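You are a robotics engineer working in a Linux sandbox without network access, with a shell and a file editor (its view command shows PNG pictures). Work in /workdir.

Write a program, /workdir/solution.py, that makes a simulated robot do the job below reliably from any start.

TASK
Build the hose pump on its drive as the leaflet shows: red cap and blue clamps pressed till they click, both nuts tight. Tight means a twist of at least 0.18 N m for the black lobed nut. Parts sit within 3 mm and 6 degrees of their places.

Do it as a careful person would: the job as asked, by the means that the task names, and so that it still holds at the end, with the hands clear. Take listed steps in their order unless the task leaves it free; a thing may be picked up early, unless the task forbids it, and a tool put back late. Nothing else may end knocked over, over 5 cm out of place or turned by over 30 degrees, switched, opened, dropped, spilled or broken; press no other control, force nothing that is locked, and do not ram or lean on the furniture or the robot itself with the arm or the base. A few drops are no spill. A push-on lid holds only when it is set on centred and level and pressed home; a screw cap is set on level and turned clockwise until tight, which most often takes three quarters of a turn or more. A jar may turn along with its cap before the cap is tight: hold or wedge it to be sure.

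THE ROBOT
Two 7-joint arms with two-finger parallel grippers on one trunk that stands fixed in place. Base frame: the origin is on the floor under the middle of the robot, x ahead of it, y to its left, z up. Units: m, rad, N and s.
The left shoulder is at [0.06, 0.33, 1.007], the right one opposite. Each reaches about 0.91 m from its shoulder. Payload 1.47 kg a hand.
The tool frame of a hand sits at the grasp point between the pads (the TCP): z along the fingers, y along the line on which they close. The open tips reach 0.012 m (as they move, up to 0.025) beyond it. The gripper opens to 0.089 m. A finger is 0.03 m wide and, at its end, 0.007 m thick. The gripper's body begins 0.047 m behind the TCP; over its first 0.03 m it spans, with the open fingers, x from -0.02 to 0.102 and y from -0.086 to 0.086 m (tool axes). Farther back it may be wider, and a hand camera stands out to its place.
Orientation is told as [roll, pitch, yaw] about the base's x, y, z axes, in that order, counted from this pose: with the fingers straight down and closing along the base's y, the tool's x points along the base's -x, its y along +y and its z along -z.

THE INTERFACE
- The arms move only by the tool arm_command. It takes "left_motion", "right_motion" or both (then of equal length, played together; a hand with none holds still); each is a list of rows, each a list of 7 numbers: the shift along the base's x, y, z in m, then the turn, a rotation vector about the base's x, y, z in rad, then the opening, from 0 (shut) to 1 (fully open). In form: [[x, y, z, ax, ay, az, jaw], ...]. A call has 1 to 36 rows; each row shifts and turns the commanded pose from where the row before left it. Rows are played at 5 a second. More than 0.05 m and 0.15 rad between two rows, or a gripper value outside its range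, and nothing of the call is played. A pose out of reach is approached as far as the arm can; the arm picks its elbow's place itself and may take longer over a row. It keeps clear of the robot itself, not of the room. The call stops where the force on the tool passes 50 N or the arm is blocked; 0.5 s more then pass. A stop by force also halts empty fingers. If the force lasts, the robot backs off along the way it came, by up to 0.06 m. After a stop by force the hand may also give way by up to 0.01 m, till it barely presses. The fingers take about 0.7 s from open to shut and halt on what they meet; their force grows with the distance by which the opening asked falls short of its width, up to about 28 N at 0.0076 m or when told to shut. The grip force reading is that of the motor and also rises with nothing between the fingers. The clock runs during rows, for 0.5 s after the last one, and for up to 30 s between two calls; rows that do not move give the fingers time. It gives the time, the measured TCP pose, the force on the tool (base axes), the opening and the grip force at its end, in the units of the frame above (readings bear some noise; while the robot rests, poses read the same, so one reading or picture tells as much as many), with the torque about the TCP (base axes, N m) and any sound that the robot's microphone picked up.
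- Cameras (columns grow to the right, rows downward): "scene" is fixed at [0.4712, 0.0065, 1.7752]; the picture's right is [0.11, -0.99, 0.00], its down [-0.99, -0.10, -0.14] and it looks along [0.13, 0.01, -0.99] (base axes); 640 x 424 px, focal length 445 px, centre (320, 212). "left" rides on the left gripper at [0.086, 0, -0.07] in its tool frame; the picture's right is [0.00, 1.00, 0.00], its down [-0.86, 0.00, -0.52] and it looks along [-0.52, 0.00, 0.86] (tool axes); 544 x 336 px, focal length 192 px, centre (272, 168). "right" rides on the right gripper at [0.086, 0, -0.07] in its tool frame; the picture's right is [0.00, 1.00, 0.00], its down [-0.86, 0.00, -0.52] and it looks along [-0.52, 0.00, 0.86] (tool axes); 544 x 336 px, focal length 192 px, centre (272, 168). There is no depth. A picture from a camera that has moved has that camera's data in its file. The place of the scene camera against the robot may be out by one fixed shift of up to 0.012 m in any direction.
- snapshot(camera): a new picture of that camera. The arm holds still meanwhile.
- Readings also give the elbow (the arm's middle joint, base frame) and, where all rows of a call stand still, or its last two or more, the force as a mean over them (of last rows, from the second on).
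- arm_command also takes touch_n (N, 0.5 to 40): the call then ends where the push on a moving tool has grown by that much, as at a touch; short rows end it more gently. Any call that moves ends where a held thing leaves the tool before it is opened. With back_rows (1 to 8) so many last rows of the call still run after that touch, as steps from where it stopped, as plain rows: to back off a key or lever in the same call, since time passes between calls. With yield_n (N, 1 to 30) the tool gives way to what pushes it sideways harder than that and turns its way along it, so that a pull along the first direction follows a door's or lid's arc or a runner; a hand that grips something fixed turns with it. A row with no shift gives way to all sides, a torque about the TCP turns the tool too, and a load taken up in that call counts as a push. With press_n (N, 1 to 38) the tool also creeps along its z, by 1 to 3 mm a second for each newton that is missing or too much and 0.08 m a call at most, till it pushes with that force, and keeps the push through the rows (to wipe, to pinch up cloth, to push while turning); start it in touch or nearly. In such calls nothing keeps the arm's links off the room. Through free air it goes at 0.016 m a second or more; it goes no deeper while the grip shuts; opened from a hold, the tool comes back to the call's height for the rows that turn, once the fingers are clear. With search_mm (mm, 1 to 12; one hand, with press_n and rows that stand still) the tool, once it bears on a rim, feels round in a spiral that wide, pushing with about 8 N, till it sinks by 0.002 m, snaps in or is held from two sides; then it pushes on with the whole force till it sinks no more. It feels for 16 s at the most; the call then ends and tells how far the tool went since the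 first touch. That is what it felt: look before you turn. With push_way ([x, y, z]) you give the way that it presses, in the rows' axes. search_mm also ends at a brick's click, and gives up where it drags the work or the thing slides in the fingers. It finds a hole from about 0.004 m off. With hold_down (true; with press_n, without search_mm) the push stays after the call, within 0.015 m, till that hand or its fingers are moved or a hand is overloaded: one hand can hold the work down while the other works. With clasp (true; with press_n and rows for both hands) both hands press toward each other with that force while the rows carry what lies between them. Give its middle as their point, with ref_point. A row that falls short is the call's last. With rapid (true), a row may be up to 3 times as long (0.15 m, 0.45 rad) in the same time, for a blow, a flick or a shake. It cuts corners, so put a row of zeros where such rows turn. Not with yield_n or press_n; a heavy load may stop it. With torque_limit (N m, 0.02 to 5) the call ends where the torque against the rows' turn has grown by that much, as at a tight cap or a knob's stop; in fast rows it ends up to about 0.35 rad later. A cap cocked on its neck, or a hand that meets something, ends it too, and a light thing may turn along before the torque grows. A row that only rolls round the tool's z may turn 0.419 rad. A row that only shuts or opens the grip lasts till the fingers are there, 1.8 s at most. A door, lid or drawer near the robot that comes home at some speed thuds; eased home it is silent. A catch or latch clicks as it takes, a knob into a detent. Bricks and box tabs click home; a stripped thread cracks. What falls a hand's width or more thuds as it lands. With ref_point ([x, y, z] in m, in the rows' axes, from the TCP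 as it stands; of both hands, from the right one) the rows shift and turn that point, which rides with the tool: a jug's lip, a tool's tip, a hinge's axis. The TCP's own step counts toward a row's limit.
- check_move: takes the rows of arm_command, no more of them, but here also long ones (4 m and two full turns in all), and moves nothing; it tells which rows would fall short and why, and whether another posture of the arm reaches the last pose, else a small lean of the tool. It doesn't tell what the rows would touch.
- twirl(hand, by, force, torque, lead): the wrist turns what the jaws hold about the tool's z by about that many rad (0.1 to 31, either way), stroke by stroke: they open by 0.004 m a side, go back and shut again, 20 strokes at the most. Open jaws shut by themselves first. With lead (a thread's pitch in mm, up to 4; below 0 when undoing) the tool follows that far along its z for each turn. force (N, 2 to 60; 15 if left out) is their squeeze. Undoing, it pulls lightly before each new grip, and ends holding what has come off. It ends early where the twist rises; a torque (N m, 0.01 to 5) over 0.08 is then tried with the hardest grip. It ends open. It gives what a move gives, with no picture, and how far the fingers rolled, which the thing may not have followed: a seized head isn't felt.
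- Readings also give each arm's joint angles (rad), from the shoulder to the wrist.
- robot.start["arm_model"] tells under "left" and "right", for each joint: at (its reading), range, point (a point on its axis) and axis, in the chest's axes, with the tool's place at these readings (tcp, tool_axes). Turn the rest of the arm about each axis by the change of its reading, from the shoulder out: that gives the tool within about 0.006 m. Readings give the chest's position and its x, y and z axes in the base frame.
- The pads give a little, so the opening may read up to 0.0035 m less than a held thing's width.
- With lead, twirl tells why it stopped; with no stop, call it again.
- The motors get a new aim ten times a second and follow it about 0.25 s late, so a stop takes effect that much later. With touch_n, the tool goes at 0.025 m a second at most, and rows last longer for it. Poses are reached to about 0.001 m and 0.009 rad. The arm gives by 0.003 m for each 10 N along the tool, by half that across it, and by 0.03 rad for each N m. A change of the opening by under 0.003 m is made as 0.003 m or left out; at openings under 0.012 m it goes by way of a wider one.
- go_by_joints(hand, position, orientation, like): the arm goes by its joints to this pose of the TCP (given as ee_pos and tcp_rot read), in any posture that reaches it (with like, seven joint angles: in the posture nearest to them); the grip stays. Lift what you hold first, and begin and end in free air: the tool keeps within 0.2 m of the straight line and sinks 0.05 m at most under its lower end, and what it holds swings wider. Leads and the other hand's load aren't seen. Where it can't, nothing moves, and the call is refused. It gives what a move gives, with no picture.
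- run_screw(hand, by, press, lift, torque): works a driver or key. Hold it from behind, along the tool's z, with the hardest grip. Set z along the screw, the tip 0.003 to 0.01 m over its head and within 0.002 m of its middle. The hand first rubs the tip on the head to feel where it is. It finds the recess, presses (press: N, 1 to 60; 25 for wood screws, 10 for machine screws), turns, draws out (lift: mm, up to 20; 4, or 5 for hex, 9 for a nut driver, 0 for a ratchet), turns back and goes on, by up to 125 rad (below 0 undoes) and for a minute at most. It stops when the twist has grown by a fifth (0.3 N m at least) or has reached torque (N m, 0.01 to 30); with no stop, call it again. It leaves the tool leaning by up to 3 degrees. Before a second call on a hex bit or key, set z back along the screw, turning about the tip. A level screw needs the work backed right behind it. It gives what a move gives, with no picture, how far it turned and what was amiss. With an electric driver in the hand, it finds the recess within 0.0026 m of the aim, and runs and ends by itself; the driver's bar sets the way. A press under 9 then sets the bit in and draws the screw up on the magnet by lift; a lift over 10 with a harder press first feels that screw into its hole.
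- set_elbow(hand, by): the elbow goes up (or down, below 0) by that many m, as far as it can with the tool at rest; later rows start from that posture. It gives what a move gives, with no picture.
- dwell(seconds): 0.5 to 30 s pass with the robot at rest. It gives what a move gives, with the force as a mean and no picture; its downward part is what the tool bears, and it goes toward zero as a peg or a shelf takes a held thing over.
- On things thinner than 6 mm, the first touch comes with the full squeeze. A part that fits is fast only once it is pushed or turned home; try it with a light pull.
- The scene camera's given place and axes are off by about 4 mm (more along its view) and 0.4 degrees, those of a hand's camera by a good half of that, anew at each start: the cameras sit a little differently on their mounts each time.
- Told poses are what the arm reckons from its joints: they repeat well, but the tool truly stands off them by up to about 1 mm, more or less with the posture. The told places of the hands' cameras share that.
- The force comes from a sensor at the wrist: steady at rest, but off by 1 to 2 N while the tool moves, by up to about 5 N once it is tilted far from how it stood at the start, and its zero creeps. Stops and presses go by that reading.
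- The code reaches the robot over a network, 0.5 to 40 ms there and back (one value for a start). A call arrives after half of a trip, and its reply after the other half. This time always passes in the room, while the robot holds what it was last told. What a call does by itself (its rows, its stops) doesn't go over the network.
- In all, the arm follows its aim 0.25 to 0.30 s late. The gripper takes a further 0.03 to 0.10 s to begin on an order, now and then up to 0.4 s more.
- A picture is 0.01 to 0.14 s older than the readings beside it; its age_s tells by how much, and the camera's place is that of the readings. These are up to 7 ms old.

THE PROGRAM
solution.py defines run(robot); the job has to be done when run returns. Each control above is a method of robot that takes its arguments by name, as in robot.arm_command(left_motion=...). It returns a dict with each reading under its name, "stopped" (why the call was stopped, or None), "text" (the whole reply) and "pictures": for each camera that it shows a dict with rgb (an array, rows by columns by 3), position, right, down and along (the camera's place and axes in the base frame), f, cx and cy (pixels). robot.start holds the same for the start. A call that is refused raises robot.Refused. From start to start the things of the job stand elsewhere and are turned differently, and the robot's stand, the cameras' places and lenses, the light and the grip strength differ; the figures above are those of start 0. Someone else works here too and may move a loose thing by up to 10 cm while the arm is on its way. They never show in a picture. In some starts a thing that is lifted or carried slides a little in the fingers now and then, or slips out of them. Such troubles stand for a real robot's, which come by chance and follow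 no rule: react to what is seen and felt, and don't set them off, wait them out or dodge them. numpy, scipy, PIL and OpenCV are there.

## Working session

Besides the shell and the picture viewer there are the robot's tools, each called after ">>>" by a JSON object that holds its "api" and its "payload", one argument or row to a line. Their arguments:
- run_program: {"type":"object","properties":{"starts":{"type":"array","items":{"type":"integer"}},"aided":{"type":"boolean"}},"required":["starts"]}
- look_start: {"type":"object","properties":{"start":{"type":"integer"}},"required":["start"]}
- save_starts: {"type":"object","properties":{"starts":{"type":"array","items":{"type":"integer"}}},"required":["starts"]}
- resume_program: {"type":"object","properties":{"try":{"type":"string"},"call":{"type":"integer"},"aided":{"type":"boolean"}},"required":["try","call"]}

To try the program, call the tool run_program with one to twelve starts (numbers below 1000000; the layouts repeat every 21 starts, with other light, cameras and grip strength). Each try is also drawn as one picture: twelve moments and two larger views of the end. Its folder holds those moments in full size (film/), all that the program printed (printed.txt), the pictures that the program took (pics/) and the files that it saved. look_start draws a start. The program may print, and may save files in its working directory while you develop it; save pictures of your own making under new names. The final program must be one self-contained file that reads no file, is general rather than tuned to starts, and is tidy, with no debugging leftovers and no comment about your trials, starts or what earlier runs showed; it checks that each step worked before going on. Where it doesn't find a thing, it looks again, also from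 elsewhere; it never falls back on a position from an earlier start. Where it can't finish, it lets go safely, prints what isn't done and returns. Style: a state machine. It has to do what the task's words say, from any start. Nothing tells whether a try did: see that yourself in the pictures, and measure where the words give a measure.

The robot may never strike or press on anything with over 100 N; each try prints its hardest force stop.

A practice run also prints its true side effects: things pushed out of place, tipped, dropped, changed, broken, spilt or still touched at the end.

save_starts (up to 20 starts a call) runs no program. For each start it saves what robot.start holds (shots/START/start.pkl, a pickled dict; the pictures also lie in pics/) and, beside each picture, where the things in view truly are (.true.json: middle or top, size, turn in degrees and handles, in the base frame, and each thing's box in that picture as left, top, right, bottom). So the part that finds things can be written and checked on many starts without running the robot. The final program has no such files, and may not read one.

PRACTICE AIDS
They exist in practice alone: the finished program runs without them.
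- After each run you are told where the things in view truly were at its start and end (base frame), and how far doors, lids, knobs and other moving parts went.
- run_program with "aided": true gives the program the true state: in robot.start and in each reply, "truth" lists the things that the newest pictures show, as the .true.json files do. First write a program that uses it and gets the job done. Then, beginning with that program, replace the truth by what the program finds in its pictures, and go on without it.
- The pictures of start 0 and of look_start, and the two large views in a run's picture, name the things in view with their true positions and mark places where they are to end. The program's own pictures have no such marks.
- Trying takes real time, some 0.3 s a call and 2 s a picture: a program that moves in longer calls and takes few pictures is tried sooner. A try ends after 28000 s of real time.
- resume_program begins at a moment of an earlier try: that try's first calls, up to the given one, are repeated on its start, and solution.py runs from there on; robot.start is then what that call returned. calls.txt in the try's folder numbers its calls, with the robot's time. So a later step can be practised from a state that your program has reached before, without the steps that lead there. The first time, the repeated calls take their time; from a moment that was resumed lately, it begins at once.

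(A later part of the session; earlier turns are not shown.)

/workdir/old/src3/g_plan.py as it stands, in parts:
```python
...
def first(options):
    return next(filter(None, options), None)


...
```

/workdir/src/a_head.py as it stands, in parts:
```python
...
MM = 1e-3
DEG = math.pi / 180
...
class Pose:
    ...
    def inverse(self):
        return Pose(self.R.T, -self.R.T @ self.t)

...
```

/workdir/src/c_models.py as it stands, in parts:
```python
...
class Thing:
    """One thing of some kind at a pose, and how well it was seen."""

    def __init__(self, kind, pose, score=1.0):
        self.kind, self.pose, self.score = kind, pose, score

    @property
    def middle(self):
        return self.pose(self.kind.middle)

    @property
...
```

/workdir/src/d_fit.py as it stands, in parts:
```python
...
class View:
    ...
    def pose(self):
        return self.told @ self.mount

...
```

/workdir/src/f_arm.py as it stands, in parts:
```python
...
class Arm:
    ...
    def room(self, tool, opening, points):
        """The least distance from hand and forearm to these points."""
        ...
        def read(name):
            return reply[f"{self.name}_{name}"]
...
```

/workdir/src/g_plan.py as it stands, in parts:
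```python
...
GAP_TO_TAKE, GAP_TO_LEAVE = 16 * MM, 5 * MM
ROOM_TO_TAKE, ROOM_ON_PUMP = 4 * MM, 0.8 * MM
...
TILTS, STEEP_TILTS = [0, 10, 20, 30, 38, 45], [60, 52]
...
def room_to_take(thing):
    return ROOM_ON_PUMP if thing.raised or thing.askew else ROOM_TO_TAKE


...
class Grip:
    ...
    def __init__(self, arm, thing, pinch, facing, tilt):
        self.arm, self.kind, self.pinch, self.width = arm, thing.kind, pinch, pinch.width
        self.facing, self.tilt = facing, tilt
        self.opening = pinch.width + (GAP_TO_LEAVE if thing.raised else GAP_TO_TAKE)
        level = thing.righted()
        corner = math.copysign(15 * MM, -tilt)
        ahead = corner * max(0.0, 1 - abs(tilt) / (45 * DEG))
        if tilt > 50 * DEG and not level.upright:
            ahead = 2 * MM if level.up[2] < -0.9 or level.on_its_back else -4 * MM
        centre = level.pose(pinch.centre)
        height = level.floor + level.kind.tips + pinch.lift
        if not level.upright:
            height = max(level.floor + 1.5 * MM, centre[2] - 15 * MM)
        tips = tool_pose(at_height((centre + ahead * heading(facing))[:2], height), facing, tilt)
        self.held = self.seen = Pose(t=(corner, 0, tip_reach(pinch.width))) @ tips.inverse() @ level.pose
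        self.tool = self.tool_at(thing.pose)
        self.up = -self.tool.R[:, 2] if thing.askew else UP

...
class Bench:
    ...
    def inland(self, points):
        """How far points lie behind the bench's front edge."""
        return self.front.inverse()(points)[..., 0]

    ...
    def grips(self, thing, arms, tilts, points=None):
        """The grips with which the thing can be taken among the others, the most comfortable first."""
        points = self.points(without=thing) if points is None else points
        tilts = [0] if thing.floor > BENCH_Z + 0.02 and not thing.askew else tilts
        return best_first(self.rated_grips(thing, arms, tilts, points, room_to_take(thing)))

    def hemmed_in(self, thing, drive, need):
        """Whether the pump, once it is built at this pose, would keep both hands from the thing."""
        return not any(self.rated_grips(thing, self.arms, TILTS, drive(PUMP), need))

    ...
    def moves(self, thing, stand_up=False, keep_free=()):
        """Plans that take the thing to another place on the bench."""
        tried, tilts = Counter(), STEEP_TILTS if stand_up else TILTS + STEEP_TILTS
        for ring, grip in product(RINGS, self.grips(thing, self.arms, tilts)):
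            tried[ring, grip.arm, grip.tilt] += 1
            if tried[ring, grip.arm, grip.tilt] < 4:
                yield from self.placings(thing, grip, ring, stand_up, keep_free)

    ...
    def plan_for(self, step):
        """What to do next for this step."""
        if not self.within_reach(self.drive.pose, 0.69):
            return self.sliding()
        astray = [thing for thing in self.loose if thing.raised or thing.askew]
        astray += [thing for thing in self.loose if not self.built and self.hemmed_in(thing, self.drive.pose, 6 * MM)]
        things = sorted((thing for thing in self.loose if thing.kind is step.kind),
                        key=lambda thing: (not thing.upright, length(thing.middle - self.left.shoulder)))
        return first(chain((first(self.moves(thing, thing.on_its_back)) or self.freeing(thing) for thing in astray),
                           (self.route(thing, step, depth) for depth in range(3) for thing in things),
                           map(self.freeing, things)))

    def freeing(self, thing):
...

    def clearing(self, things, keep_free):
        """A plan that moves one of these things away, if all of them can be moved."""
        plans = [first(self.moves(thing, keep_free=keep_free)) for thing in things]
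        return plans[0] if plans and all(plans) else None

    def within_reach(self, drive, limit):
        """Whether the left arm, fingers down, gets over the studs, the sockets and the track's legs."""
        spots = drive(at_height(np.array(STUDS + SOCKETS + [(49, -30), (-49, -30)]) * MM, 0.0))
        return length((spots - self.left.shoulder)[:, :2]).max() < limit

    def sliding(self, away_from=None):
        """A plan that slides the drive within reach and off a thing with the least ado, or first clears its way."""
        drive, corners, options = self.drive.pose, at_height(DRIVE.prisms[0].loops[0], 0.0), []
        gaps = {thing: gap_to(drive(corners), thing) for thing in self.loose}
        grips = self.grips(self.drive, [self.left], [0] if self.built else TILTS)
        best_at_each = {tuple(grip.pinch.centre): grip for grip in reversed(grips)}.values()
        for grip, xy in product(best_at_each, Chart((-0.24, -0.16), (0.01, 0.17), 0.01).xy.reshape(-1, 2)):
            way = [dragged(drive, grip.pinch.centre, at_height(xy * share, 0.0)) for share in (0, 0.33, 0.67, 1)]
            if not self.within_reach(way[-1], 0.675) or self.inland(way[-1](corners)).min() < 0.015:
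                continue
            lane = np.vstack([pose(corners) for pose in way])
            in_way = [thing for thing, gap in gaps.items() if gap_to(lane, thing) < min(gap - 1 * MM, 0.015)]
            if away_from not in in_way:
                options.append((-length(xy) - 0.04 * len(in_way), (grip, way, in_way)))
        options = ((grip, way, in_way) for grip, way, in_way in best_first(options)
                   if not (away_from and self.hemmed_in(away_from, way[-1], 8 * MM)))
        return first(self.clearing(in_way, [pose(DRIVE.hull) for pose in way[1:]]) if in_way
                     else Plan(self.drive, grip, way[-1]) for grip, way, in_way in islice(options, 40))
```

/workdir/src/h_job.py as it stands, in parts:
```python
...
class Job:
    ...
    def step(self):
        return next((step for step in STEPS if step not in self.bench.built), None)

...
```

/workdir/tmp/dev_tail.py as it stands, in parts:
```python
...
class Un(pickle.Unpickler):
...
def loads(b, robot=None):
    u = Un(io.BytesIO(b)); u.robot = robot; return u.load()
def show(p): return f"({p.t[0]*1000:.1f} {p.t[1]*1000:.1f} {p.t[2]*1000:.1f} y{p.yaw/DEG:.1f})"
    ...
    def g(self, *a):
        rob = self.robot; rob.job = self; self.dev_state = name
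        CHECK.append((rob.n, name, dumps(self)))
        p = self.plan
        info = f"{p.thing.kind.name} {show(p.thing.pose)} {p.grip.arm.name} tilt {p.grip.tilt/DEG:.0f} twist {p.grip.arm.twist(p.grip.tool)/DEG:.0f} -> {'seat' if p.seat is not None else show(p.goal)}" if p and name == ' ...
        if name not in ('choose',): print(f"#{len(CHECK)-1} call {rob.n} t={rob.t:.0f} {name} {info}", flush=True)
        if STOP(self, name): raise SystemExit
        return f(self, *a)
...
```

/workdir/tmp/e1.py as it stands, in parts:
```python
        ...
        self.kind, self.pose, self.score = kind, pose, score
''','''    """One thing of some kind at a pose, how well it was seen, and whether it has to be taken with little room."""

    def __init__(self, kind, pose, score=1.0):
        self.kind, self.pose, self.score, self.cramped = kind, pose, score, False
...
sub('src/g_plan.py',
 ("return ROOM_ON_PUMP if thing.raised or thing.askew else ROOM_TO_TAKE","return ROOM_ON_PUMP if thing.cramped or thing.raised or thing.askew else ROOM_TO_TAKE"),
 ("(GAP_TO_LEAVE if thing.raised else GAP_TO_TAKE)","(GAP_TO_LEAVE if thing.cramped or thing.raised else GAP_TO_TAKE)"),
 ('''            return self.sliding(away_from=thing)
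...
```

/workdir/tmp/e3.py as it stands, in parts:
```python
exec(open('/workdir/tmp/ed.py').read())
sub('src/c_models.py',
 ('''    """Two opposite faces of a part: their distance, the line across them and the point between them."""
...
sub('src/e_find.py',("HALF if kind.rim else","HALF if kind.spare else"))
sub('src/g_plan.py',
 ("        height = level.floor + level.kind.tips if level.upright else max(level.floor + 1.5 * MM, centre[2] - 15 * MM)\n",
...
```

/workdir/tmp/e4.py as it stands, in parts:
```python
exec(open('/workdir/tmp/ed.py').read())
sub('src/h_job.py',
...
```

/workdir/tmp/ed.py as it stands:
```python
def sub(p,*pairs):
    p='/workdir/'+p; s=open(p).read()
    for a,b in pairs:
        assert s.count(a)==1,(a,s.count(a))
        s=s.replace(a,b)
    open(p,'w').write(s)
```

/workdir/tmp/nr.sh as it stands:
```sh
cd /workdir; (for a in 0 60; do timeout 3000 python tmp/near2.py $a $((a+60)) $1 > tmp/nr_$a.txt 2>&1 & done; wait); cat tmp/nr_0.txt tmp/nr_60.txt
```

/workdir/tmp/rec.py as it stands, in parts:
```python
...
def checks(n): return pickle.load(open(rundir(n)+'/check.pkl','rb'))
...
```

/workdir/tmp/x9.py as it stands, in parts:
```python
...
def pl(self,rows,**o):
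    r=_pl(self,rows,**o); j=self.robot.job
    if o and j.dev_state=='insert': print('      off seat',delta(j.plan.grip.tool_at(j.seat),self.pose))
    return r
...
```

>>> {"api": "run_program", "payload": {
  "starts": [225,226,227,228,229,230,231,232],
  "aided": true
}}

```text
start 225: the program ran to its end; ended at 1832 s after 721 calls; force stops 0; side effects: none; picture: runs/055_start225/film.png
truly, at the start (base frame, m): pump drive middle [0.701, 0.22, 0.796], turned -90.0 degrees; cream pump track middle [0.785, 0.445, 0.758], turned 4.0 degrees; black pump rotor middle [0.562, 0.332, 0.756], turned -1.0 degrees; orange roller middle [0.812, 0.225, 0.75], turned 175.0 degrees; orange roller middle [0.631, -0.191, 0.75], turned -156.0 degrees; orange roller middle [0.532, -0.095, 0.75], turned 2.0 degrees; orange roller middle [0.564, 0.218, 0.75], turned -23.0 degrees; silver rotor plate middle [0.635, 0.51, 0.749], turned 75.0 degrees; clear pump cover middle [0.776, -0.009, 0.754], turned 151.0 degrees; blue tube clamp middle [0.557, 0.061, 0.746], turned 152.0 degrees; black lobed nut middle [0.526, -0.044, 0.748], turned -176.0 degrees; blue tube clamp middle [0.585, -0.07, 0.746], turned 142.0 degrees; black lobed nut middle [0.7, 0.105, 0.748], turned 43.0 degrees; red rotor cap middle [0.527, 0.176, 0.747], turned -87.0 degrees
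truly, at the end (base frame, m): pump drive middle [0.701, 0.22, 0.796], turned -89.0 degrees; cream pump track middle [0.713, 0.22, 0.816], turned -89.0 degrees; clear pump cover middle [0.713, 0.22, 0.848], turned -89.0 degrees; blue tube clamp middle [0.649, 0.249, 0.815], turned -89.0 degrees; black lobed nut middle [0.706, 0.157, 0.848], turned -166.0 degrees; blue tube clamp middle [0.65, 0.189, 0.815], turned 91.0 degrees; black lobed nut middle [0.705, 0.283, 0.848], turned 132.0 degrees

calls 721 sim 1832.3 real 2182

start 226: the program ran to its end; ended at 1942 s after 788 calls; force stops 0; side effects: none; picture: runs/055_start226/film.png
truly, at the start (base frame, m): pump drive middle [0.714, 0.028, 0.796], turned -5.0 degrees; cream pump track middle [0.701, 0.22, 0.758], turned 157.0 degrees; black pump rotor middle [0.477, 0.265, 0.756], turned -120.0 degrees; orange roller middle [0.577, 0.191, 0.75], turned 120.0 degrees; orange roller middle [0.57, 0.128, 0.75], turned -10.0 degrees; orange roller middle [0.541, 0.011, 0.75], turned 52.0 degrees; orange roller middle [0.591, -0.346, 0.75], turned 89.0 degrees; silver rotor plate middle [0.534, 0.42, 0.749], turned -135.0 degrees; clear pump cover middle [0.79, -0.129, 0.754], turned 161.0 degrees; blue tube clamp middle [0.637, -0.244, 0.746], turned -88.0 degrees; black lobed nut middle [0.485, 0.073, 0.748], turned 51.0 degrees; blue tube clamp middle [0.673, -0.349, 0.746], turned 62.0 degrees; black lobed nut middle [0.727, -0.246, 0.748], turned -68.0 degrees; red rotor cap middle [0.491, -0.305, 0.747], turned -27.0 degrees
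truly, at the end (base frame, m): pump drive middle [0.576, 0.022, 0.796], turned -5.0 degrees; cream pump track middle [0.577, 0.033, 0.816], turned -5.0 degrees; black pump rotor middle [0.576, 0.027, 0.816], turned -97.0 degrees; orange roller middle [0.593, 0.004, 0.815], turned 95.0 degrees; silver rotor plate middle [0.576, 0.027, 0.834], turned 172.0 degrees; clear pump cover middle [0.577, 0.034, 0.848], turned -5.0 degrees; blue tube clamp middle [0.601, -0.032, 0.815], turned 175.0 degrees; black lobed nut middle [0.639, 0.021, 0.848], turned -4.0 degrees; blue tube clamp middle [0.541, -0.027, 0.815], turned -5.0 degrees; black lobed nut middle [0.513, 0.032, 0.848], turned -92.0 degrees

calls 788 sim 1942.0 real 2284

start 227: the program ran to its end; ended at 1950 s after 768 calls; force stops 0; side effects: none; picture: runs/055_start227/film.png
truly, at the start (base frame, m): pump drive middle [0.687, 0.193, 0.796], turned 165.0 degrees; cream pump track middle [0.781, 0.417, 0.758], turned -127.0 degrees; black pump rotor middle [0.49, 0.236, 0.756], turned -151.0 degrees; orange roller middle [0.637, 0.008, 0.75], turned 143.0 degrees; orange roller middle [0.561, 0.153, 0.75], turned 95.0 degrees; orange roller middle [0.453, -0.085, 0.75], turned 66.0 degrees; orange roller middle [0.489, -0.217, 0.75], turned 12.0 degrees; silver rotor plate middle [0.588, 0.464, 0.749], turned 120.0 degrees; clear pump cover middle [0.775, -0.181, 0.754], turned 94.0 degrees; blue tube clamp middle [0.655, -0.087, 0.746], turned 84.0 degrees; black lobed nut middle [0.461, 0.073, 0.748], turned 178.0 degrees; blue tube clamp middle [0.614, 0.069, 0.746], turned -34.0 degrees; black lobed nut middle [0.582, -0.176, 0.748], turned -111.0 degrees; red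 rotor cap middle [0.806, 0.073, 0.747], turned 78.0 degrees
truly, at the end (base frame, m): pump drive middle [0.654, 0.22, 0.796], turned 171.0 degrees; cream pump track middle [0.652, 0.209, 0.816], turned 171.0 degrees; black pump rotor middle [0.653, 0.216, 0.816], turned 171.0 degrees; clear pump cover middle [0.651, 0.208, 0.848], turned 170.0 degrees; blue tube clamp middle [0.692, 0.266, 0.815], turned -9.0 degrees; black lobed nut middle [0.591, 0.226, 0.848], turned 104.0 degrees; blue tube clamp middle [0.633, 0.276, 0.815], turned 171.0 degrees; black lobed nut middle [0.715, 0.206, 0.848], turned -75.0 degrees

calls 768 sim 1950.4 real 2400

start 228: the program ran to its end; ended at 1959 s after 776 calls; force stops 0; side effects: none; picture: runs/055_start228/film.png
truly, at the start (base frame, m): pump drive middle [0.663, 0.098, 0.796], turned 176.0 degrees; cream pump track middle [0.74, 0.381, 0.758], turned 145.0 degrees; black pump rotor middle [0.566, 0.235, 0.756], turned -122.0 degrees; orange roller middle [0.699, -0.227, 0.75], turned 158.0 degrees; orange roller middle [0.618, -0.035, 0.75], turned 113.0 degrees; orange roller middle [0.583, -0.119, 0.75], turned -138.0 degrees; orange roller middle [0.577, -0.196, 0.75], turned 135.0 degrees; silver rotor plate middle [0.572, 0.392, 0.749], turned 39.0 degrees; clear pump cover middle [0.802, -0.084, 0.754], turned -75.0 degrees; blue tube clamp middle [0.526, 0.022, 0.746], turned 107.0 degrees; black lobed nut middle [0.529, -0.094, 0.748], turned -151.0 degrees; blue tube clamp middle [0.636, -0.156, 0.746], turned 104.0 degrees; black lobed nut middle [0.669, -0.339, 0.748], turned -29.0 degrees; red rotor cap middle [0.818, 0.079, 0.747], turned -19.0 degrees
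truly, at the end (base frame, m): pump drive middle [0.608, 0.155, 0.796], turned -157.0 degrees; cream pump track middle [0.612, 0.145, 0.816], turned -157.0 degrees; clear pump cover middle [0.612, 0.145, 0.848], turned -157.0 degrees; blue tube clamp middle [0.56, 0.192, 0.815], turned -157.0 degrees; black lobed nut middle [0.668, 0.176, 0.848], turned 0.0 degrees; blue tube clamp middle [0.615, 0.215, 0.815], turned 23.0 degrees; black lobed nut middle [0.552, 0.127, 0.848], turned -32.0 degrees
the part slipped out of the fingers.
calls 776 sim 1958.8 real 2305

start 229: the program ran to its end; ended at 1011 s after 473 calls; force stops 0; side effects: none; picture: runs/055_start229/film.png
truly, at the start (base frame, m): pump drive middle [0.72, 0.187, 0.796], turned 9.0 degrees; cream pump track middle [0.747, 0.374, 0.758], turned -133.0 degrees; black pump rotor middle [0.499, 0.162, 0.756], turned -139.0 degrees; orange roller middle [0.572, 0.272, 0.75], turned 18.0 degrees; orange roller middle [0.659, -0.232, 0.75], turned -80.0 degrees; orange roller middle [0.489, -0.059, 0.75], turned 27.0 degrees; orange roller middle [0.46, 0.062, 0.75], turned 71.0 degrees; silver rotor plate middle [0.598, 0.431, 0.749], turned 86.0 degrees; clear pump cover middle [0.713, -0.066, 0.754], turned -97.0 degrees; blue tube clamp middle [0.524, 0.027, 0.746], turned 123.0 degrees; black lobed nut middle [0.584, -0.192, 0.748], turned 156.0 degrees; blue tube clamp middle [0.557, -0.029, 0.746], turned 115.0 degrees; black lobed nut middle [0.657, 0.069, 0.748], turned -133.0 degrees; red rotor cap middle [0.795, 0.003, 0.747], turned 118.0 degrees
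truly, at the end (base frame, m): pump drive middle [0.659, 0.195, 0.796], turned 11.0 degrees; cream pump track middle [0.747, 0.374, 0.758], turned -133.0 degrees; black pump rotor middle [0.659, 0.2, 0.816], turned -79.0 degrees; orange roller middle [0.642, 0.176, 0.815], turned -18.0 degrees; orange roller middle [0.683, 0.183, 0.815], turned 21.0 degrees; orange roller middle [0.635, 0.216, 0.815], turned 86.0 degrees; silver rotor plate middle [0.659, 0.2, 0.834], turned 100.0 degrees; clear pump cover middle [0.713, -0.066, 0.754], turned -97.0 degrees; blue tube clamp middle [0.698, 0.15, 0.815], turned -169.0 degrees; black lobed nut middle [0.584, -0.192, 0.748], turned 156.0 degrees; blue tube clamp middle [0.554, 0.186, 0.757], turned 148.0 degrees; black lobed nut middle [0.657, 0.069, 0.748], turned -133.0 degrees; red rotor cap middle [0.658, 0.199, 0.85], turned 171.0 degrees
no way is found to fetch the clamp. / no way is found to fetch the clamp. / no way is found to fetch the clamp. / no way is found to fetch the clamp. /  clamp, track, cover, nut, nut
calls 473 sim 1011.1 real 1098

start 230: the program ran to its end; ended at 786 s after 337 calls; force stops 0; side effects: wp roller0 on the floor; picture: runs/055_start230/film.png
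truly, at the start (base frame, m): pump drive middle [0.693, 0.065, 0.796], turned -21.0 degrees; cream pump track middle [0.713, 0.287, 0.758], turned 132.0 degrees; black pump rotor middle [0.525, 0.317, 0.756], turned 114.0 degrees; orange roller middle [0.465, -0.151, 0.75], turned 142.0 degrees; orange roller middle [0.526, 0.18, 0.75], turned 42.0 degrees; orange roller middle [0.494, -0.059, 0.75], turned -114.0 degrees; orange roller middle [0.569, -0.102, 0.75], turned -26.0 degrees; silver rotor plate middle [0.7, 0.486, 0.749], turned -13.0 degrees; clear pump cover middle [0.647, -0.196, 0.754], turned 164.0 degrees; blue tube clamp middle [0.638, -0.086, 0.746], turned -39.0 degrees; black lobed nut middle [0.557, 0.001, 0.748], turned -16.0 degrees; blue tube clamp middle [0.469, -0.201, 0.746], turned 96.0 degrees; black lobed nut middle [0.473, -0.289, 0.748], turned 122.0 degrees; red rotor cap middle [0.582, -0.375, 0.747], turned 84.0 degrees
truly, at the end (base frame, m): pump drive middle [0.613, 0.087, 0.796], turned -29.0 degrees; cream pump track middle [0.713, 0.287, 0.758], turned 132.0 degrees; black pump rotor middle [0.615, 0.09, 0.816], turned 151.0 degrees; orange roller middle [0.607, 0.118, 0.815], turned -154.0 degrees; orange roller middle [0.587, 0.083, 0.815], turned -43.0 degrees; orange roller middle [0.623, 0.063, 0.815], turned -85.0 degrees; silver rotor plate middle [0.7, 0.486, 0.749], turned -13.0 degrees; clear pump cover middle [0.647, -0.196, 0.754], turned 164.0 degrees; blue tube clamp middle [0.638, -0.086, 0.746], turned -39.0 degrees; black lobed nut middle [0.557, 0.001, 0.748], turned -16.0 degrees; blue tube clamp middle [0.469, -0.201, 0.746], turned 96.0 degrees; black lobed nut middle [0.473, -0.289, 0.748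], turned 122.0 degrees; red rotor cap middle [0.582, -0.375, 0.747], turned 84.0 degrees
no way is found to fetch the roller. / no way is found to fetch the roller. / no way is found to fetch the roller. / no way is found to fetch the roller. /  roller, plate, cap, clamp, clamp, track, cover, nu
calls 337 sim 786.1 real 885

start 231: the program ran to its end; ended at 1878 s after 755 calls; force stops 0; side effects: none; picture: runs/055_start231/film.png
truly, at the start (base frame, m): pump drive middle [0.697, 0.117, 0.796], turned -92.0 degrees; cream pump track middle [0.718, 0.319, 0.758], turned 80.0 degrees; black pump rotor middle [0.557, 0.184, 0.756], turned -24.0 degrees; orange roller middle [0.712, -0.026, 0.75], turned -21.0 degrees; orange roller middle [0.575, -0.103, 0.75], turned 171.0 degrees; orange roller middle [0.553, -0.339, 0.75], turned 89.0 degrees; orange roller middle [0.539, -0.017, 0.75], turned 14.0 degrees; silver rotor plate middle [0.566, 0.321, 0.749], turned -64.0 degrees; clear pump cover middle [0.822, -0.11, 0.754], turned 78.0 degrees; blue tube clamp middle [0.696, -0.239, 0.746], turned 123.0 degrees; black lobed nut middle [0.546, -0.198, 0.748], turned -66.0 degrees; blue tube clamp middle [0.564, 0.041, 0.746], turned 18.0 degrees; black lobed nut middle [0.569, 0.102, 0.748], turned 102.0 degrees; red rotor cap middle [0.621, -0.004, 0.747], turned -52.0 degrees
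truly, at the end (base frame, m): pump drive middle [0.664, 0.132, 0.796], turned -82.0 degrees; cream pump track middle [0.675, 0.133, 0.816], turned -82.0 degrees; clear pump cover middle [0.676, 0.134, 0.848], turned -82.0 degrees; blue tube clamp middle [0.617, 0.095, 0.815], turned 98.0 degrees; black lobed nut middle [0.659, 0.195, 0.848], turned 73.0 degrees; blue tube clamp middle [0.608, 0.155, 0.815], turned -82.0 degrees; black lobed nut middle [0.676, 0.07, 0.848], turned 124.0 degrees
the fingers missed the roller. / the part slipped out of the fingers.
calls 755 sim 1878.5 real 2237

start 232: the program ran to its end; ended at 1265 s after 559 calls; force stops 0; side effects: none; picture: runs/055_start232/film.png
truly, at the start (base frame, m): pump drive middle [0.658, 0.078, 0.796], turned -175.0 degrees; cream pump track middle [0.776, 0.299, 0.758], turned -89.0 degrees; black pump rotor middle [0.67, 0.261, 0.756], turned -1.0 degrees; orange roller middle [0.669, -0.055, 0.75], turned -55.0 degrees; orange roller middle [0.581, -0.311, 0.75], turned -151.0 degrees; orange roller middle [0.775, -0.199, 0.75], turned -82.0 degrees; orange roller middle [0.775, 0.068, 0.75], turned -148.0 degrees; silver rotor plate middle [0.759, 0.451, 0.749], turned -142.0 degrees; clear pump cover middle [0.847, -0.084, 0.754], turned -166.0 degrees; blue tube clamp middle [0.741, -0.315, 0.746], turned 127.0 degrees; black lobed nut middle [0.574, -0.238, 0.748], turned -21.0 degrees; blue tube clamp middle [0.726, -0.178, 0.746], turned 146.0 degrees; black lobed nut middle [0.668, -0.154, 0.748], turned 169.0 degrees; red rotor cap middle [0.737, -0.252, 0.747], turned 132.0 degrees
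truly, at the end (base frame, m): pump drive middle [0.627, 0.102, 0.796], turned -176.0 degrees; cream pump track middle [0.776, 0.299, 0.758], turned -89.0 degrees; black pump rotor middle [0.627, 0.098, 0.816], turned 3.0 degrees; orange roller middle [0.608, 0.076, 0.815], turned 13.0 degrees; orange roller middle [0.649, 0.078, 0.815], turned -63.0 degrees; orange roller middle [0.606, 0.116, 0.815], turned 124.0 degrees; silver rotor plate middle [0.627, 0.097, 0.834], turned -176.0 degrees; clear pump cover middle [0.847, -0.084, 0.754], turned -166.0 degrees; blue tube clamp middle [0.726, 0.16, 0.757], turned -138.0 degrees; black lobed nut middle [0.574, -0.238, 0.748], turned -21.0 degrees; blue tube clamp middle [0.593, 0.151, 0.815], turned -176.0 degrees; black lobed nut middle [0.668, -0.154, 0.748], turned 169.0 degrees; red rotor cap middle [0.627, 0.098, 0.85], turned 166.0 degrees
no way is found to fetch the clamp. / no way is found to fetch the clamp. / no way is found to fetch the clamp. / no way is found to fetch the clamp. /  clamp, track, cover, nut, nut
calls 559 sim 1265.1 real 1227
```

```bash
cd /workdir; cp tmp/final_051.py solution.py; for s in 225 226 227 228 229 230 231 232; do echo == $s; grep -E "fell|Setback|drag|approach drive|MISSED|Error" runs/055_start$s/log.txt | grep -v "let go" | sed -e 's/#[0-9]* call //' | cut -c1-150 | awk '!/drag *$/' | uniq | head -24; done
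```

```text
== 225
      fell roller [([0.643, 0.126, 0.75], array([ 95., -62.,  10.]), 0)]
      fell roller [([0.615, 0.2, 0.75], array([ 20., -91.,  10.]), 0)]
      fell clamp [([0.608, 0.303, 0.757], array([-83., -97.,  17.]), 0)]
      fell nut [([0.514, 0.313, 0.748], array([ -94., -190.,    8.]), 180)]
== 226
23 t=55 approach drive (714.8 32.0 740.0 y-4.5) left tilt 10 twist 20 -> (594.8 32.0 740.0 y-4.5)
38 t=82 approach drive (682.2 35.4 740.0 y-4.2) left tilt 0 twist 21 -> (592.2 35.4 740.0 y-4.2)
52 t=105 approach drive (649.4 38.0 740.0 y-3.8) left tilt 0 twist 23 -> (599.4 38.0 740.0 y-3.8)
      fell roller [([0.673, 0.117, 0.75], array([51., 79., 10.]), 0)]
219 t=417 approach drive (617.4 41.3 740.0 y-3.3) left tilt 0 twist 27 -> (597.5 36.0 740.0 y1.0)
      fell cap [([0.697, -0.05, 0.747], array([ 96., -95.,   7.]), 0)]
      fell clamp [([0.729, 0.039, 0.746], array([134.,  -8.,   6.]), 90)]
548 t=1117 approach drive (595.6 38.6 740.0 y3.6) left tilt 0 twist 29 -> (575.6 27.5 740.0 y-4.5)
      fell nut [([0.673, 0.1, 0.748], array([89., 82.,  8.]), 0)]
== 227
9 t=22 approach drive (685.7 187.4 740.0 y164.2) left tilt 0 twist -3 -> (655.7 237.4 740.0 y164.2)
      fell roller [([0.824, 0.351, 0.75], array([-110., -174.,   10.]), 0)]
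      fell roller [([0.626, 0.326, 0.75], array([ 71., -89.,  10.]), 0)]
177 t=347 approach drive (665.4 218.9 740.0 y162.1) left tilt 0 twist -8 -> (656.9 214.2 740.0 y167.1)
      fell clamp [([0.537, 0.188, 0.746], array([109.,  46.,   6.]), 90)]
      fell nut [([0.832, 0.398, 0.748], array([-142., -213.,    8.]), 180)]
== 228
23 t=54 approach drive (662.2 93.1 740.0 y175.6) left tilt 0 twist 17 -> (632.2 113.1 740.0 y175.6)
      fell roller [([0.663, 0.034, 0.75], array([-39.,  76.,  10.]), 0)]
188 t=373 approach drive (631.6 113.6 740.0 y174.7) left tilt 0 twist 14 -> (631.4 124.6 740.0 y-177.1)
Setback: the part slipped out of the fingers.
      fell cap [([0.662, 0.062, 0.747], array([-21.,  70.,   7.]), 0)]
311 t=613 approach drive (634.4 129.9 740.0 y-174.4) left tilt 0 twist 23 -> (607.8 144.6 740.0 y-160.1)
      fell clamp [([0.654, 0.282, 0.746], array([ -92., -103.,    6.]), 90)]
      fell nut [([0.489, -0.051, 0.748], array([190., 138.,   8.]), 180)]
== 229
9 t=23 approach drive (720.0 190.7 740.0 y9.6) left tilt 0 twist 22 -> (660.0 190.7 740.0 y9.6)
23 t=55 approach drive (685.9 195.9 740.0 y10.2) left tilt 0 twist 22 -> (655.9 195.9 740.0 y10.2)
      fell roller [([0.779, 0.036, 0.75], array([  88., -183.,   10.]), 90)]
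      fell clamp [([0.554, 0.186, 0.757], array([-104.,    7.,   17.]), 0)]
Setback: no way is found to fetch the clamp.
== 230
9 t=23 approach drive (694.4 69.0 740.0 y-20.6) left tilt 0 twist 2 -> (624.4 99.0 740.0 y-20.6)
23 t=55 approach drive (664.3 83.0 740.0 y-20.2) left tilt 0 twist 2 -> (624.3 103.0 740.0 y-20.2)
      fell roller [([0.718, 0.148, 0.75], array([62., 75., 10.]), 0)]
164 t=328 approach drive (633.9 98.3 740.0 y-20.0) left tilt 0 twist 2 -> (616.9 95.2 740.0 y-26.9)
      fell roller [([0.431, 0.542, 0.01], array([-381.,  304., -730.]), 90)]
Setback: no way is found to fetch the roller.
== 231
9 t=23 approach drive (701.1 116.9 740.0 y-91.7) left tilt 0 twist 17 -> (681.1 126.9 740.0 y-91.7)
      MISSED width 0.0 TRUE[ 17.6 -85.6   0.3] tilt 0
Setback: the fingers missed the roller.
      fell roller [([0.755, 0.202, 0.75], array([-74.,  75.,  10.]), 0)]
223 t=472 approach drive (679.0 129.8 740.0 y-91.3) left tilt 0 twist 11 -> (673.5 119.8 740.0 y-87.2)
      fell cap [([0.643, 0.225, 0.747], array([-99., -20.,   7.]), 0)]
318 t=645 approach drive (670.8 127.9 740.0 y-85.6) left tilt 0 twist 28 -> (671.1 117.9 740.0 y-85.9)
      fell clamp [([0.66, 0.016, 0.757], array([100., -23.,  17.]), 0)]
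493 t=1010 approach drive (670.1 118.1 740.0 y-82.5) left tilt 0 twist 31 -> (668.8 137.9 740.0 y-81.3)
      fell nut [([0.697, 0.235, 0.748], array([-98.,  42.,   8.]), 0)]
Setback: the part slipped out of the fingers.
== 232
9 t=23 approach drive (658.5 74.4 740.0 y-174.9) left tilt 0 twist 28 -> (628.5 94.4 740.0 y-174.9)
      fell roller [([0.676, 0.02, 0.75], array([-43.,  81.,  10.]), 0)]
      fell roller [([0.561, 0.217, 0.75], array([  57., -124.,   10.]), 90)]
      fell clamp [([0.726, 0.16, 0.757], array([-103.,  -55.,   17.]), 0)]
Setback: no way is found to fetch the clamp.
```

```bash
cd /workdir; cat > tmp/c4.py <<'E'
exec(open('/workdir/tmp/pl.py').read())
def stuck(run,start):
    C=checks((run,start))
    for k in range(len(C)-1):
        if C[k][1]=='choose' and C[k+1][1]=='recover':
            j=loads(C[k][2])
            if any(t.kind is j.step.kind for t in j.bench.loose): yield k,j
for s in sys.argv[1:]:
    run,start=map(int,s.split(':'))
    for k,j in stuck(run,start):
        B=j.bench; print('==',start,k,j.step.kind.name,'drive',show(B.drive.pose))
        for t in B.loose:
            if t.kind is j.step.kind:
                print(' ',show(t.pose),'in drive',np.round(B.drive.pose.inverse()(t.middle)*1000),'lean',round(t.lean/DEG),'floor',round(t.floor*1000,1),'hemmed',B.hemmed_in(t,B.drive.pose,6*MM),'grips',[(g.arm.name[0],round(g.tilt/DEG)) for g in B.grips(t,B.arms,TILTS+STEEP_TILTS)][:6],'moves',len(list(islice(B.moves(t),60))),'studs',len(B.grips(B.drive,[B.left],[0])),'inland',round(B.inland(B.drive.hull).min()*1000),'failed',len(B.failed_grips))
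        t0=time.time(); p=B.plan_for(j.step); print('  plan',p and (p.thing.kind.name,show(p.goal)),round(time.time()-t0))
E
python tmp/c4.py 55:229 55:232
```

```text
== 229 117 clamp drive (658.4 198.7 740.0 y10.9)
  (556.8 190.1 756.3 y-28.1) in drive [-105.    6.   16.] lean 0 floor 740.0 hemmed True grips [] moves 0 studs 7 inland 148 failed 0
  plan None 2
== 229 124 clamp drive (658.4 198.8 740.0 y10.9)
  (556.6 192.0 756.3 y-33.1) in drive [-105.    8.   16.] lean 0 floor 740.0 hemmed True grips [] moves 0 studs 7 inland 148 failed 0
  plan None 1
== 229 131 clamp drive (658.5 198.8 740.0 y11.0)
  (550.5 181.6 756.3 y147.1) in drive [-105.    8.   16.] lean 0 floor 740.0 hemmed True grips [] moves 0 studs 7 inland 148 failed 0
  plan None 2
== 232 139 clamp drive (627.1 97.7 740.0 y-175.7)
  (723.5 161.8 756.3 y59.0) in drive [-106.  -53.   16.] lean 0 floor 740.0 hemmed True grips [] moves 0 studs 7 inland 19 failed 0
  plan None 2
== 232 146 clamp drive (627.1 97.8 740.0 y-175.7)
  (732.4 156.2 756.3 y-137.3) in drive [-106.  -55.   16.] lean 0 floor 740.0 hemmed True grips [] moves 0 studs 7 inland 19 failed 0
  plan None 1
== 232 153 clamp drive (627.2 97.8 740.0 y-175.7)
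  (732.4 156.6 756.3 y-137.0) in drive [-106.  -55.   16.] lean 0 floor 740.0 hemmed True grips [] moves 0 studs 7 inland 19 failed 0
  plan None 1
```

```bash
cd /workdir; cat > tmp/e5.py <<'E'
exec(open('/workdir/tmp/ed.py').read())
sub('src/c_models.py',
 ('''    """One thing of some kind at a pose, and how well it was seen."""
''','''    """One thing of some kind at a pose, how well it was seen, and whether it has to be taken with little room."""
    cramped = False
'''))
sub('src/g_plan.py',
 ("return ROOM_ON_PUMP if thing.raised or thing.askew else ROOM_TO_TAKE","return ROOM_ON_PUMP if thing.cramped or thing.raised or thing.askew else ROOM_TO_TAKE"),
 ("(GAP_TO_LEAVE if thing.raised else GAP_TO_TAKE)","(GAP_TO_LEAVE if thing.cramped or thing.raised else GAP_TO_TAKE)"),
 ('''map(self.freeing, things)))
''','''map(self.freeing, things), map(self.squeezing, things)))
'''),
 ('''    def clearing(''','''    def squeezing(self, thing):
        """A plan that moves a thing with the fingers barely open, and close by what stands round it."""
        thing.cramped = True
        return first(self.moves(thing))

    def clearing('''))
E
python tmp/e5.py; python tmp/c4.py 55:229 55:232 | grep plan; sed -i 's/(-0.24, -0.16), (0.01, 0.17)/(-0.24, -0.16), (0.05, 0.17)/' src/g_plan.py;  python tmp/c4.py 55:229 55:232 | grep plan; bash tmp/nr.sh
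```

```text
  plan ('clamp', '(493.0 175.2 756.3 y-30.0)') 2
  plan ('clamp', '(484.0 120.0 756.3 y90.0)') 2
  plan ('clamp', '(496.0 120.0 756.3 y-90.0)') 2
  plan None 1
  plan None 1
  plan None 1
  plan ('track', '(702.5 500.1 740.0 y-90.0)') 2
  plan ('track', '(702.5 500.1 740.0 y-90.0)') 2
  plan ('track', '(702.5 500.1 740.0 y-90.0)') 2
  plan None 1
  plan None 2
  plan None 2
13 False nut gap 7 lean 90 far 702 [93. 14. 11.] 1s
41 False clamp gap 18 lean 90 far 732 [-100.   54.   12.] 1s clar0 clar52
50 False nut gap 10 lean 47 far 726 [101.  -7.  11.] 1s
53 False clamp gap 1 lean 90 far 696 [90. 53.  6.] 2s
bad 4 of 60
61 False roller gap 22 lean 90 far 701 [-112.  -48.    9.] 1s
113 False roller gap 1 lean 90 far 691 [86. 53.  9.] 2s rolr0
bad 2 of 60
```

```bash
cd /workdir; cp old/src13/c_models.py old/src13/g_plan.py src/; sed -i 's/(-0.24, -0.16), (0.01, 0.17)/(-0.24, -0.16), (0.05, 0.17)/' src/g_plan.py; python tmp/c4.py 55:229 | grep plan; bash tmp/nr.sh
```

```text
  plan ('track', '(702.5 500.1 740.0 y-90.0)') 1
  plan ('track', '(702.5 500.1 740.0 y-90.0)') 1
  plan ('track', '(702.5 500.1 740.0 y-90.0)') 1
13 False nut gap 7 lean 90 far 702 [93. 14. 11.] 1s
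41 False clamp gap 18 lean 90 far 732 [-100.   54.   12.] 1s clar0 clar52
50 False nut gap 10 lean 47 far 726 [101.  -7.  11.] 1s
53 False clamp gap 1 lean 90 far 696 [90. 53.  6.] 2s
bad 4 of 60
61 False roller gap 22 lean 90 far 701 [-112.  -48.    9.] 1s
113 False roller gap 1 lean 90 far 691 [86. 53.  9.] 2s rolr0
bad 2 of 60
```

```bash
cd /workdir; cp src/g_plan.py tmp/g_keep.py; sed -i 's/if not self.within_reach(way\[-1\], 0.675) or self.inland(way\[-1\](corners)).min() < 0.015:/if not self.within_reach(way[-1], 0.685 if self.built else 0.675) or self.inland(way[-1](corners)).min() < (0 if self.built else 0.015):/' src/g_plan.py; python tmp/c4.py 55:232 | grep plan; bash tmp/nr.sh
```

```text
  plan ('drive', '(616.0 85.9 740.0 y-168.2)') 1
  plan ('drive', '(606.9 91.8 740.0 y-179.3)') 1
  plan ('drive', '(607.0 91.8 740.0 y-179.3)') 1
13 False nut gap 7 lean 90 far 702 [93. 14. 11.] 1s
41 False clamp gap 18 lean 90 far 732 [-100.   54.   12.] 2s clar0 clar52
50 False nut gap 10 lean 47 far 726 [101.  -7.  11.] 2s
bad 3 of 60
bad 0 of 60
```

```bash
cd /workdir; cp tmp/g_keep.py src/g_plan.py; cat > tmp/e6.py <<'E'
exec(open('/workdir/tmp/ed.py').read())
sub('src/g_plan.py',
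 ("""        best_at_each = {tuple(grip.pinch.centre): grip for grip in reversed(grips)}.values()
""","""        best_at_each = {tuple(grip.pinch.centre): grip for grip in reversed(grips)}.values()
        reach, margin = (0.685, 0.0) if self.built else (0.675, 0.015)
"""),
 ("self.within_reach(way[-1], 0.675) or self.inland(way[-1](corners)).min() < 0.015:","self.within_reach(way[-1], reach) or self.inland(way[-1](corners)).min() < margin:"))
E
python tmp/e6.py; (timeout 560 python tmp/mc.py j 0 42 > tmp/mcj.txt 2>&1 & timeout 560 python tmp/mc.py r 0 30 > tmp/mcr.txt 2>&1; wait); cat tmp/mcj.txt tmp/mcr.txt; python tmp/build.py --final; python tmp/tidy.py; diff tmp/final_051.py solution.py
```

```text
j bad 0 of 42
r 13 13 0 0.0 rotor:FAIL roller:FAIL roller:FAIL roller:FAIL roller:FAIL plate:FAIL cap:FAIL clamp:FAIL clamp:FAIL track:FAIL cover:FAIL nut:FAIL nut:FAIL
r bad 1 of 30
2014 lines
223c223
<     """Two opposite faces of a part: their distance, the line across them and the point between them."""
---
>     """Two opposite faces of a part: their distance, the line across them and the point between them.
225,226c225,230
<     def __init__(self, width, axis, centre, flat=True):
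<         self.width, self.axis, self.centre, self.flat = width * MM, np.array(axis), np.array(centre) * MM, flat
---
>     lift: how much higher than elsewhere on this part the fingertips stay.
>     """
> 
>     def __init__(self, width, axis, centre, flat=True, lift=0):
>         self.width, self.axis, self.centre = width * MM, np.array(axis), np.array(centre) * MM
>         self.flat, self.lift = flat, lift * MM
232a237,240
> def by_ends(height):
>     return [Pinch(height, UP, (0, 0, height / 2))]
> 
> 
242c250
<     rim: for a large part, where it can be gripped when it lies on its back.
---
>     spare: where a large part is gripped when it lies on its back, and the drive when it is built on.
245c253
<     def __init__(self, name, count, prisms, tint, period, pinches=(), tips=0, up=UP, falls=(), rim=()):
---
>     def __init__(self, name, count, prisms, tint, period, pinches=(), tips=0, up=UP, falls=(), spare=()):
248c256
<         self.pinches, self.tips, self.up, self.falls, self.rim = pinches, tips * MM, up, falls, rim
---
>         self.pinches, self.tips, self.up, self.falls, self.spare = pinches, tips * MM, up, falls, spare
287c295,296
<              [(-0.2, 9), (-0.03, 0.04), (-0.09, 0.02)], FULL, all_round(8, 90), tips=DECK + 6)
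---
>              [(-0.2, 9), (-0.03, 0.04), (-0.09, 0.02)], FULL, all_round(8, 90), tips=DECK + 6,
>              spare=[Pinch(5.6, axis, (*xy, 0), flat=False, lift=39.5) for xy in STUDS for axis in (X, Y)])
292c301
<              rim=all_round(72.2, 12, z=2.5))
---
>              spare=all_round(72.2, 12, z=2.5))
294c303
<               [ANY, (0.18, 0.7), (0.16, 9)], 0, all_round(19.7, 15, z=10), tips=5, falls=[ON_SIDE])
---
>               [ANY, (0.18, 0.7), (0.16, 9)], 0, all_round(19.7, 15, z=10) + by_ends(19.3), tips=5, falls=[ON_SIDE])
299c308
<              rim=all_round(71.6, 12, z=2))
---
>              spare=all_round(71.6, 12, z=2))
301c310,311
<            [ANY, (0.25, 9), (-0.05, 0.11)], 0, all_round(16.6, 15, z=7), tips=2.5, falls=[ON_SIDE, OVERTURNED])
---
>            [ANY, (0.25, 9), (-0.05, 0.11)], 0, all_round(16.6, 15, z=7) + by_ends(13), tips=2.5,
>            falls=[ON_SIDE, OVERTURNED])
306c316
<              [Pinch(24, X, (0, 0, 6)), Pinch(33, Y, (0, 0, 6)), Pinch(12, UP, (0, 0, 6))], tips=14, up=Y,
---
>              [Pinch(24, X, (0, 0, 6)), Pinch(33, Y, (0, 0, 6))] + by_ends(12), tips=14, up=Y,
324c334,335
<            BLACK, 60 * DEG, all_round(26, 15, z=11), tips=4, falls=[ON_SIDE, OVERTURNED, turn(X * 47 * DEG)])
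---
>            BLACK, 60 * DEG, all_round(26, 15, z=11) + by_ends(16.3), tips=4,
>            falls=[ON_SIDE, OVERTURNED, turn(X * 47 * DEG)])
351,352c362,364
<     def on_pump(self):
<         return self.floor > BENCH_Z + 0.02
---
>     def raised(self):
>         """Whether it lies on something else than the bench."""
>         return self.floor > BENCH_Z + 3.5 * MM
357c369
<         return self.kind.large and self.kind in PARTS and (self.lean > 4 * DEG or self.floor > BENCH_Z + 4 * MM)
---
>         return self.kind.large and self.kind in PARTS and (self.lean > 4 * DEG or self.raised)
658c670
<     thing.score *= colour * min(1, 3 * share) * (1 if thing.on_pump else min(1, 1.3 * setting))
---
>     thing.score *= colour * min(1, 3 * share) * (1 if thing.raised else min(1, 1.3 * setting))
706a719,725
> def find_on(view, kind, base, known):
>     """The small things of one kind that have fallen onto a large part that lies on the bench."""
>     xy, top = base.hull[:, :2], BENCH_Z + base.kind.prisms[0].z1
>     return [thing for thing in find_things(view, kind, xy.min(0), xy.max(0), known, upset=True, floor=top)
>             if hidden(thing.face, thing.middle - UP, [base.solid]).mean() > 0.2]
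> 
> 
751c770
<     for slant, yaw in product(slants(HALF if kind.rim else 100 * DEG, 12 * DEG), np.arange(0, kind.period, 15 * DEG)):
---
>     for slant, yaw in product(slants(HALF if kind.spare else 100 * DEG, 12 * DEG), np.arange(0, kind.period, 15 * DEG)):
1110a1130
> FRICTION_RADIUS = 0.07
1120c1140
<     return ROOM_ON_PUMP if thing.on_pump or thing.askew else ROOM_TO_TAKE
---
>     return ROOM_ON_PUMP if thing.raised or thing.askew else ROOM_TO_TAKE
1128a1149,1156
> def dragged(drive, point, shift):
>     """The drive's pose once this point of it has been pulled along; its friction makes the rest trail behind."""
>     for part in [shift / 4] * 4:
>         lever = drive.R @ point
>         drive = drive.turned(np.cross(lever, part) / (lever @ lever + FRICTION_RADIUS ** 2), drive(point)).shifted(part)
>     return drive
> 
> 
1140c1168
<         self.opening = pinch.width + (GAP_TO_LEAVE if thing.on_pump else GAP_TO_TAKE)
---
>         self.opening = pinch.width + (GAP_TO_LEAVE if thing.raised else GAP_TO_TAKE)
1147c1175,1177
<         height = level.floor + level.kind.tips if level.upright else max(level.floor + 1.5 * MM, centre[2] - 15 * MM)
---
>         height = level.floor + level.kind.tips + pinch.lift
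>         if not level.upright:
>             height = max(level.floor + 1.5 * MM, centre[2] - 15 * MM)
1269,1273c1299,1310
<         for kind in PARTS:
<             if self.missing(kind):
<                 found = [thing for thing in find_things(view, kind, low, high, self.things(), upset=kind in self.upset)
<                          if apart(thing, doubted) and (not self.front or self.inland(thing.middle) > 0.01)]
<                 self.loose += found[:self.missing(kind)]
---
>         for kind in filter(self.missing, PARTS):
>             self.take_in(find_things(view, kind, low, high, self.things(), upset=kind in self.upset), doubted)
>         for kind, base in product(PARTS, self.loose):
>             if kind in self.upset and self.missing(kind) and base.kind.large and not kind.large:
>                 self.take_in(find_on(view, kind, base, self.things()), doubted)
> 
>     def take_in(self, found, doubted):
>         """Adds things to the list, as long as some of their kind are missing."""
>         for thing in found:
>             on_bench = not self.front or self.inland(thing.middle) > 0.01
>             if self.missing(thing.kind) and on_bench and apart(thing, doubted):
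>                 self.loose.append(thing)
1342c1379,1380
<         R, pinches = thing.righted().pose.R, thing.kind.rim if thing.on_its_back else thing.kind.pinches
---
>         covered = thing.on_its_back or (thing is self.drive and self.built)
>         R, pinches = thing.righted().pose.R, thing.kind.spare if covered else thing.kind.pinches
1355c1393
<         tilts = [0] if thing.on_pump and not thing.askew else tilts
---
>         tilts = [0] if thing.floor > BENCH_Z + 0.02 and not thing.askew else tilts
1429c1467
<             pose, thing.pose = thing.pose, plan.goal
---
>             pose, thing.pose = thing.pose, thing.kind.resting(plan.goal.R, plan.goal(thing.kind.middle)[:2])
1440c1478
<         astray = [thing for thing in self.loose if thing.on_pump or thing.askew]
---
>         astray = [thing for thing in self.loose if thing.raised or thing.askew]
1449c1487
<         """A plan that moves what keeps the hands from a thing: a part beside it, or the drive while it is bare."""
---
>         """A plan that moves what keeps the hands from a thing: a part beside it, or the drive."""
1457c1495
<         if not self.built and self.hemmed_in(thing, self.drive.pose, 6 * MM):
---
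>         if not thing.raised and self.hemmed_in(thing, self.drive.pose, 6 * MM):
1473,1480c1511,1518
<         drive, options = self.drive.pose, []
<         corners = drive(at_height(DRIVE.prisms[0].loops[0], 0.0))
<         gaps = {thing: gap_to(corners, thing) for thing in self.loose}
<         for xy in Chart((-0.24, -0.16), (0.01, 0.17), 0.01).xy.reshape(-1, 2):
<             shift = at_height(xy, 0.0)
<             if not self.within_reach(drive.shifted(shift), 0.675):
<                 continue
<             if self.inland(corners + shift).min() < 0.015:
---
>         drive, corners, options = self.drive.pose, at_height(DRIVE.prisms[0].loops[0], 0.0), []
>         gaps = {thing: gap_to(drive(corners), thing) for thing in self.loose}
>         grips = self.grips(self.drive, [self.left], [0] if self.built else TILTS)
>         best_at_each = {tuple(grip.pinch.centre): grip for grip in reversed(grips)}.values()
>         reach, margin = (0.685, 0.0) if self.built else (0.675, 0.015)
>         for grip, xy in product(best_at_each, Chart((-0.24, -0.16), (0.05, 0.17), 0.01).xy.reshape(-1, 2)):
>             way = [dragged(drive, grip.pinch.centre, at_height(xy * share, 0.0)) for share in (0, 0.33, 0.67, 1)]
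>             if not self.within_reach(way[-1], reach) or self.inland(way[-1](corners)).min() < margin:
1482c1520
<             lane = np.vstack([corners, corners + shift])
---
>             lane = np.vstack([pose(corners) for pose in way])
1484,1490c1522,1527
<             options.append((-length(shift) - 0.04 * len(in_way), (shift, in_way)))
<         options = ((shift, in_way) for shift, in_way in best_first(options)
<                    if not (away_from and self.hemmed_in(away_from, drive.shifted(shift), 8 * MM)))
<         grip = first(self.grips(self.drive, [self.left], TILTS))
<         plans = (self.clearing(in_way, [self.drive.hull + shift * share for share in (0.33, 0.67, 1)]) if in_way
<                  else Plan(self.drive, grip, drive.shifted(shift)) for shift, in_way in islice(options, 40))
<         return grip and first(plans)
---
>             if away_from not in in_way:
>                 options.append((-length(xy) - 0.04 * len(in_way), (grip, way, in_way)))
>         options = ((grip, way, in_way) for grip, way, in_way in best_first(options)
>                    if not (away_from and self.hemmed_in(away_from, way[-1], 8 * MM)))
>         return first(self.clearing(in_way, [pose(DRIVE.hull) for pose in way[1:]]) if in_way
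>                      else Plan(self.drive, grip, way[-1]) for grip, way, in_way in islice(options, 40))
1532a1570
>         """Parks the other arm, and this one too if its shoulder has wound itself toward the joints' limits."""
1533a1572,1573
>         if abs(arm.joints[2]) > 2:
>             arm.park()
1776,1778c1816,1818
<         """Slides the drive by its shaft, no farther in one stroke than the shaft stays between the pads."""
<         arm, drive = self.left, self.bench.drive
<         shift = at_height((self.plan.goal.t - drive.pose.t)[:2], 0.0)
---
>         """Slides the drive by its shaft or a stud, no farther in one stroke than that stays between the pads."""
>         arm, drive, point = self.left, self.bench.drive, self.plan.grip.pinch.centre
>         shift = at_height((self.plan.goal(point) - drive.pose(point))[:2], 0.0)
1784c1824
<         drive.pose = drive.pose.shifted(0.7 * stroke)
---
>         drive.pose = dragged(drive.pose, point, 0.7 * stroke)
```

```bash
cd /workdir; cp solution.py tmp/final_056.py; cp -r src old/src14
```

```text
(no output)
```

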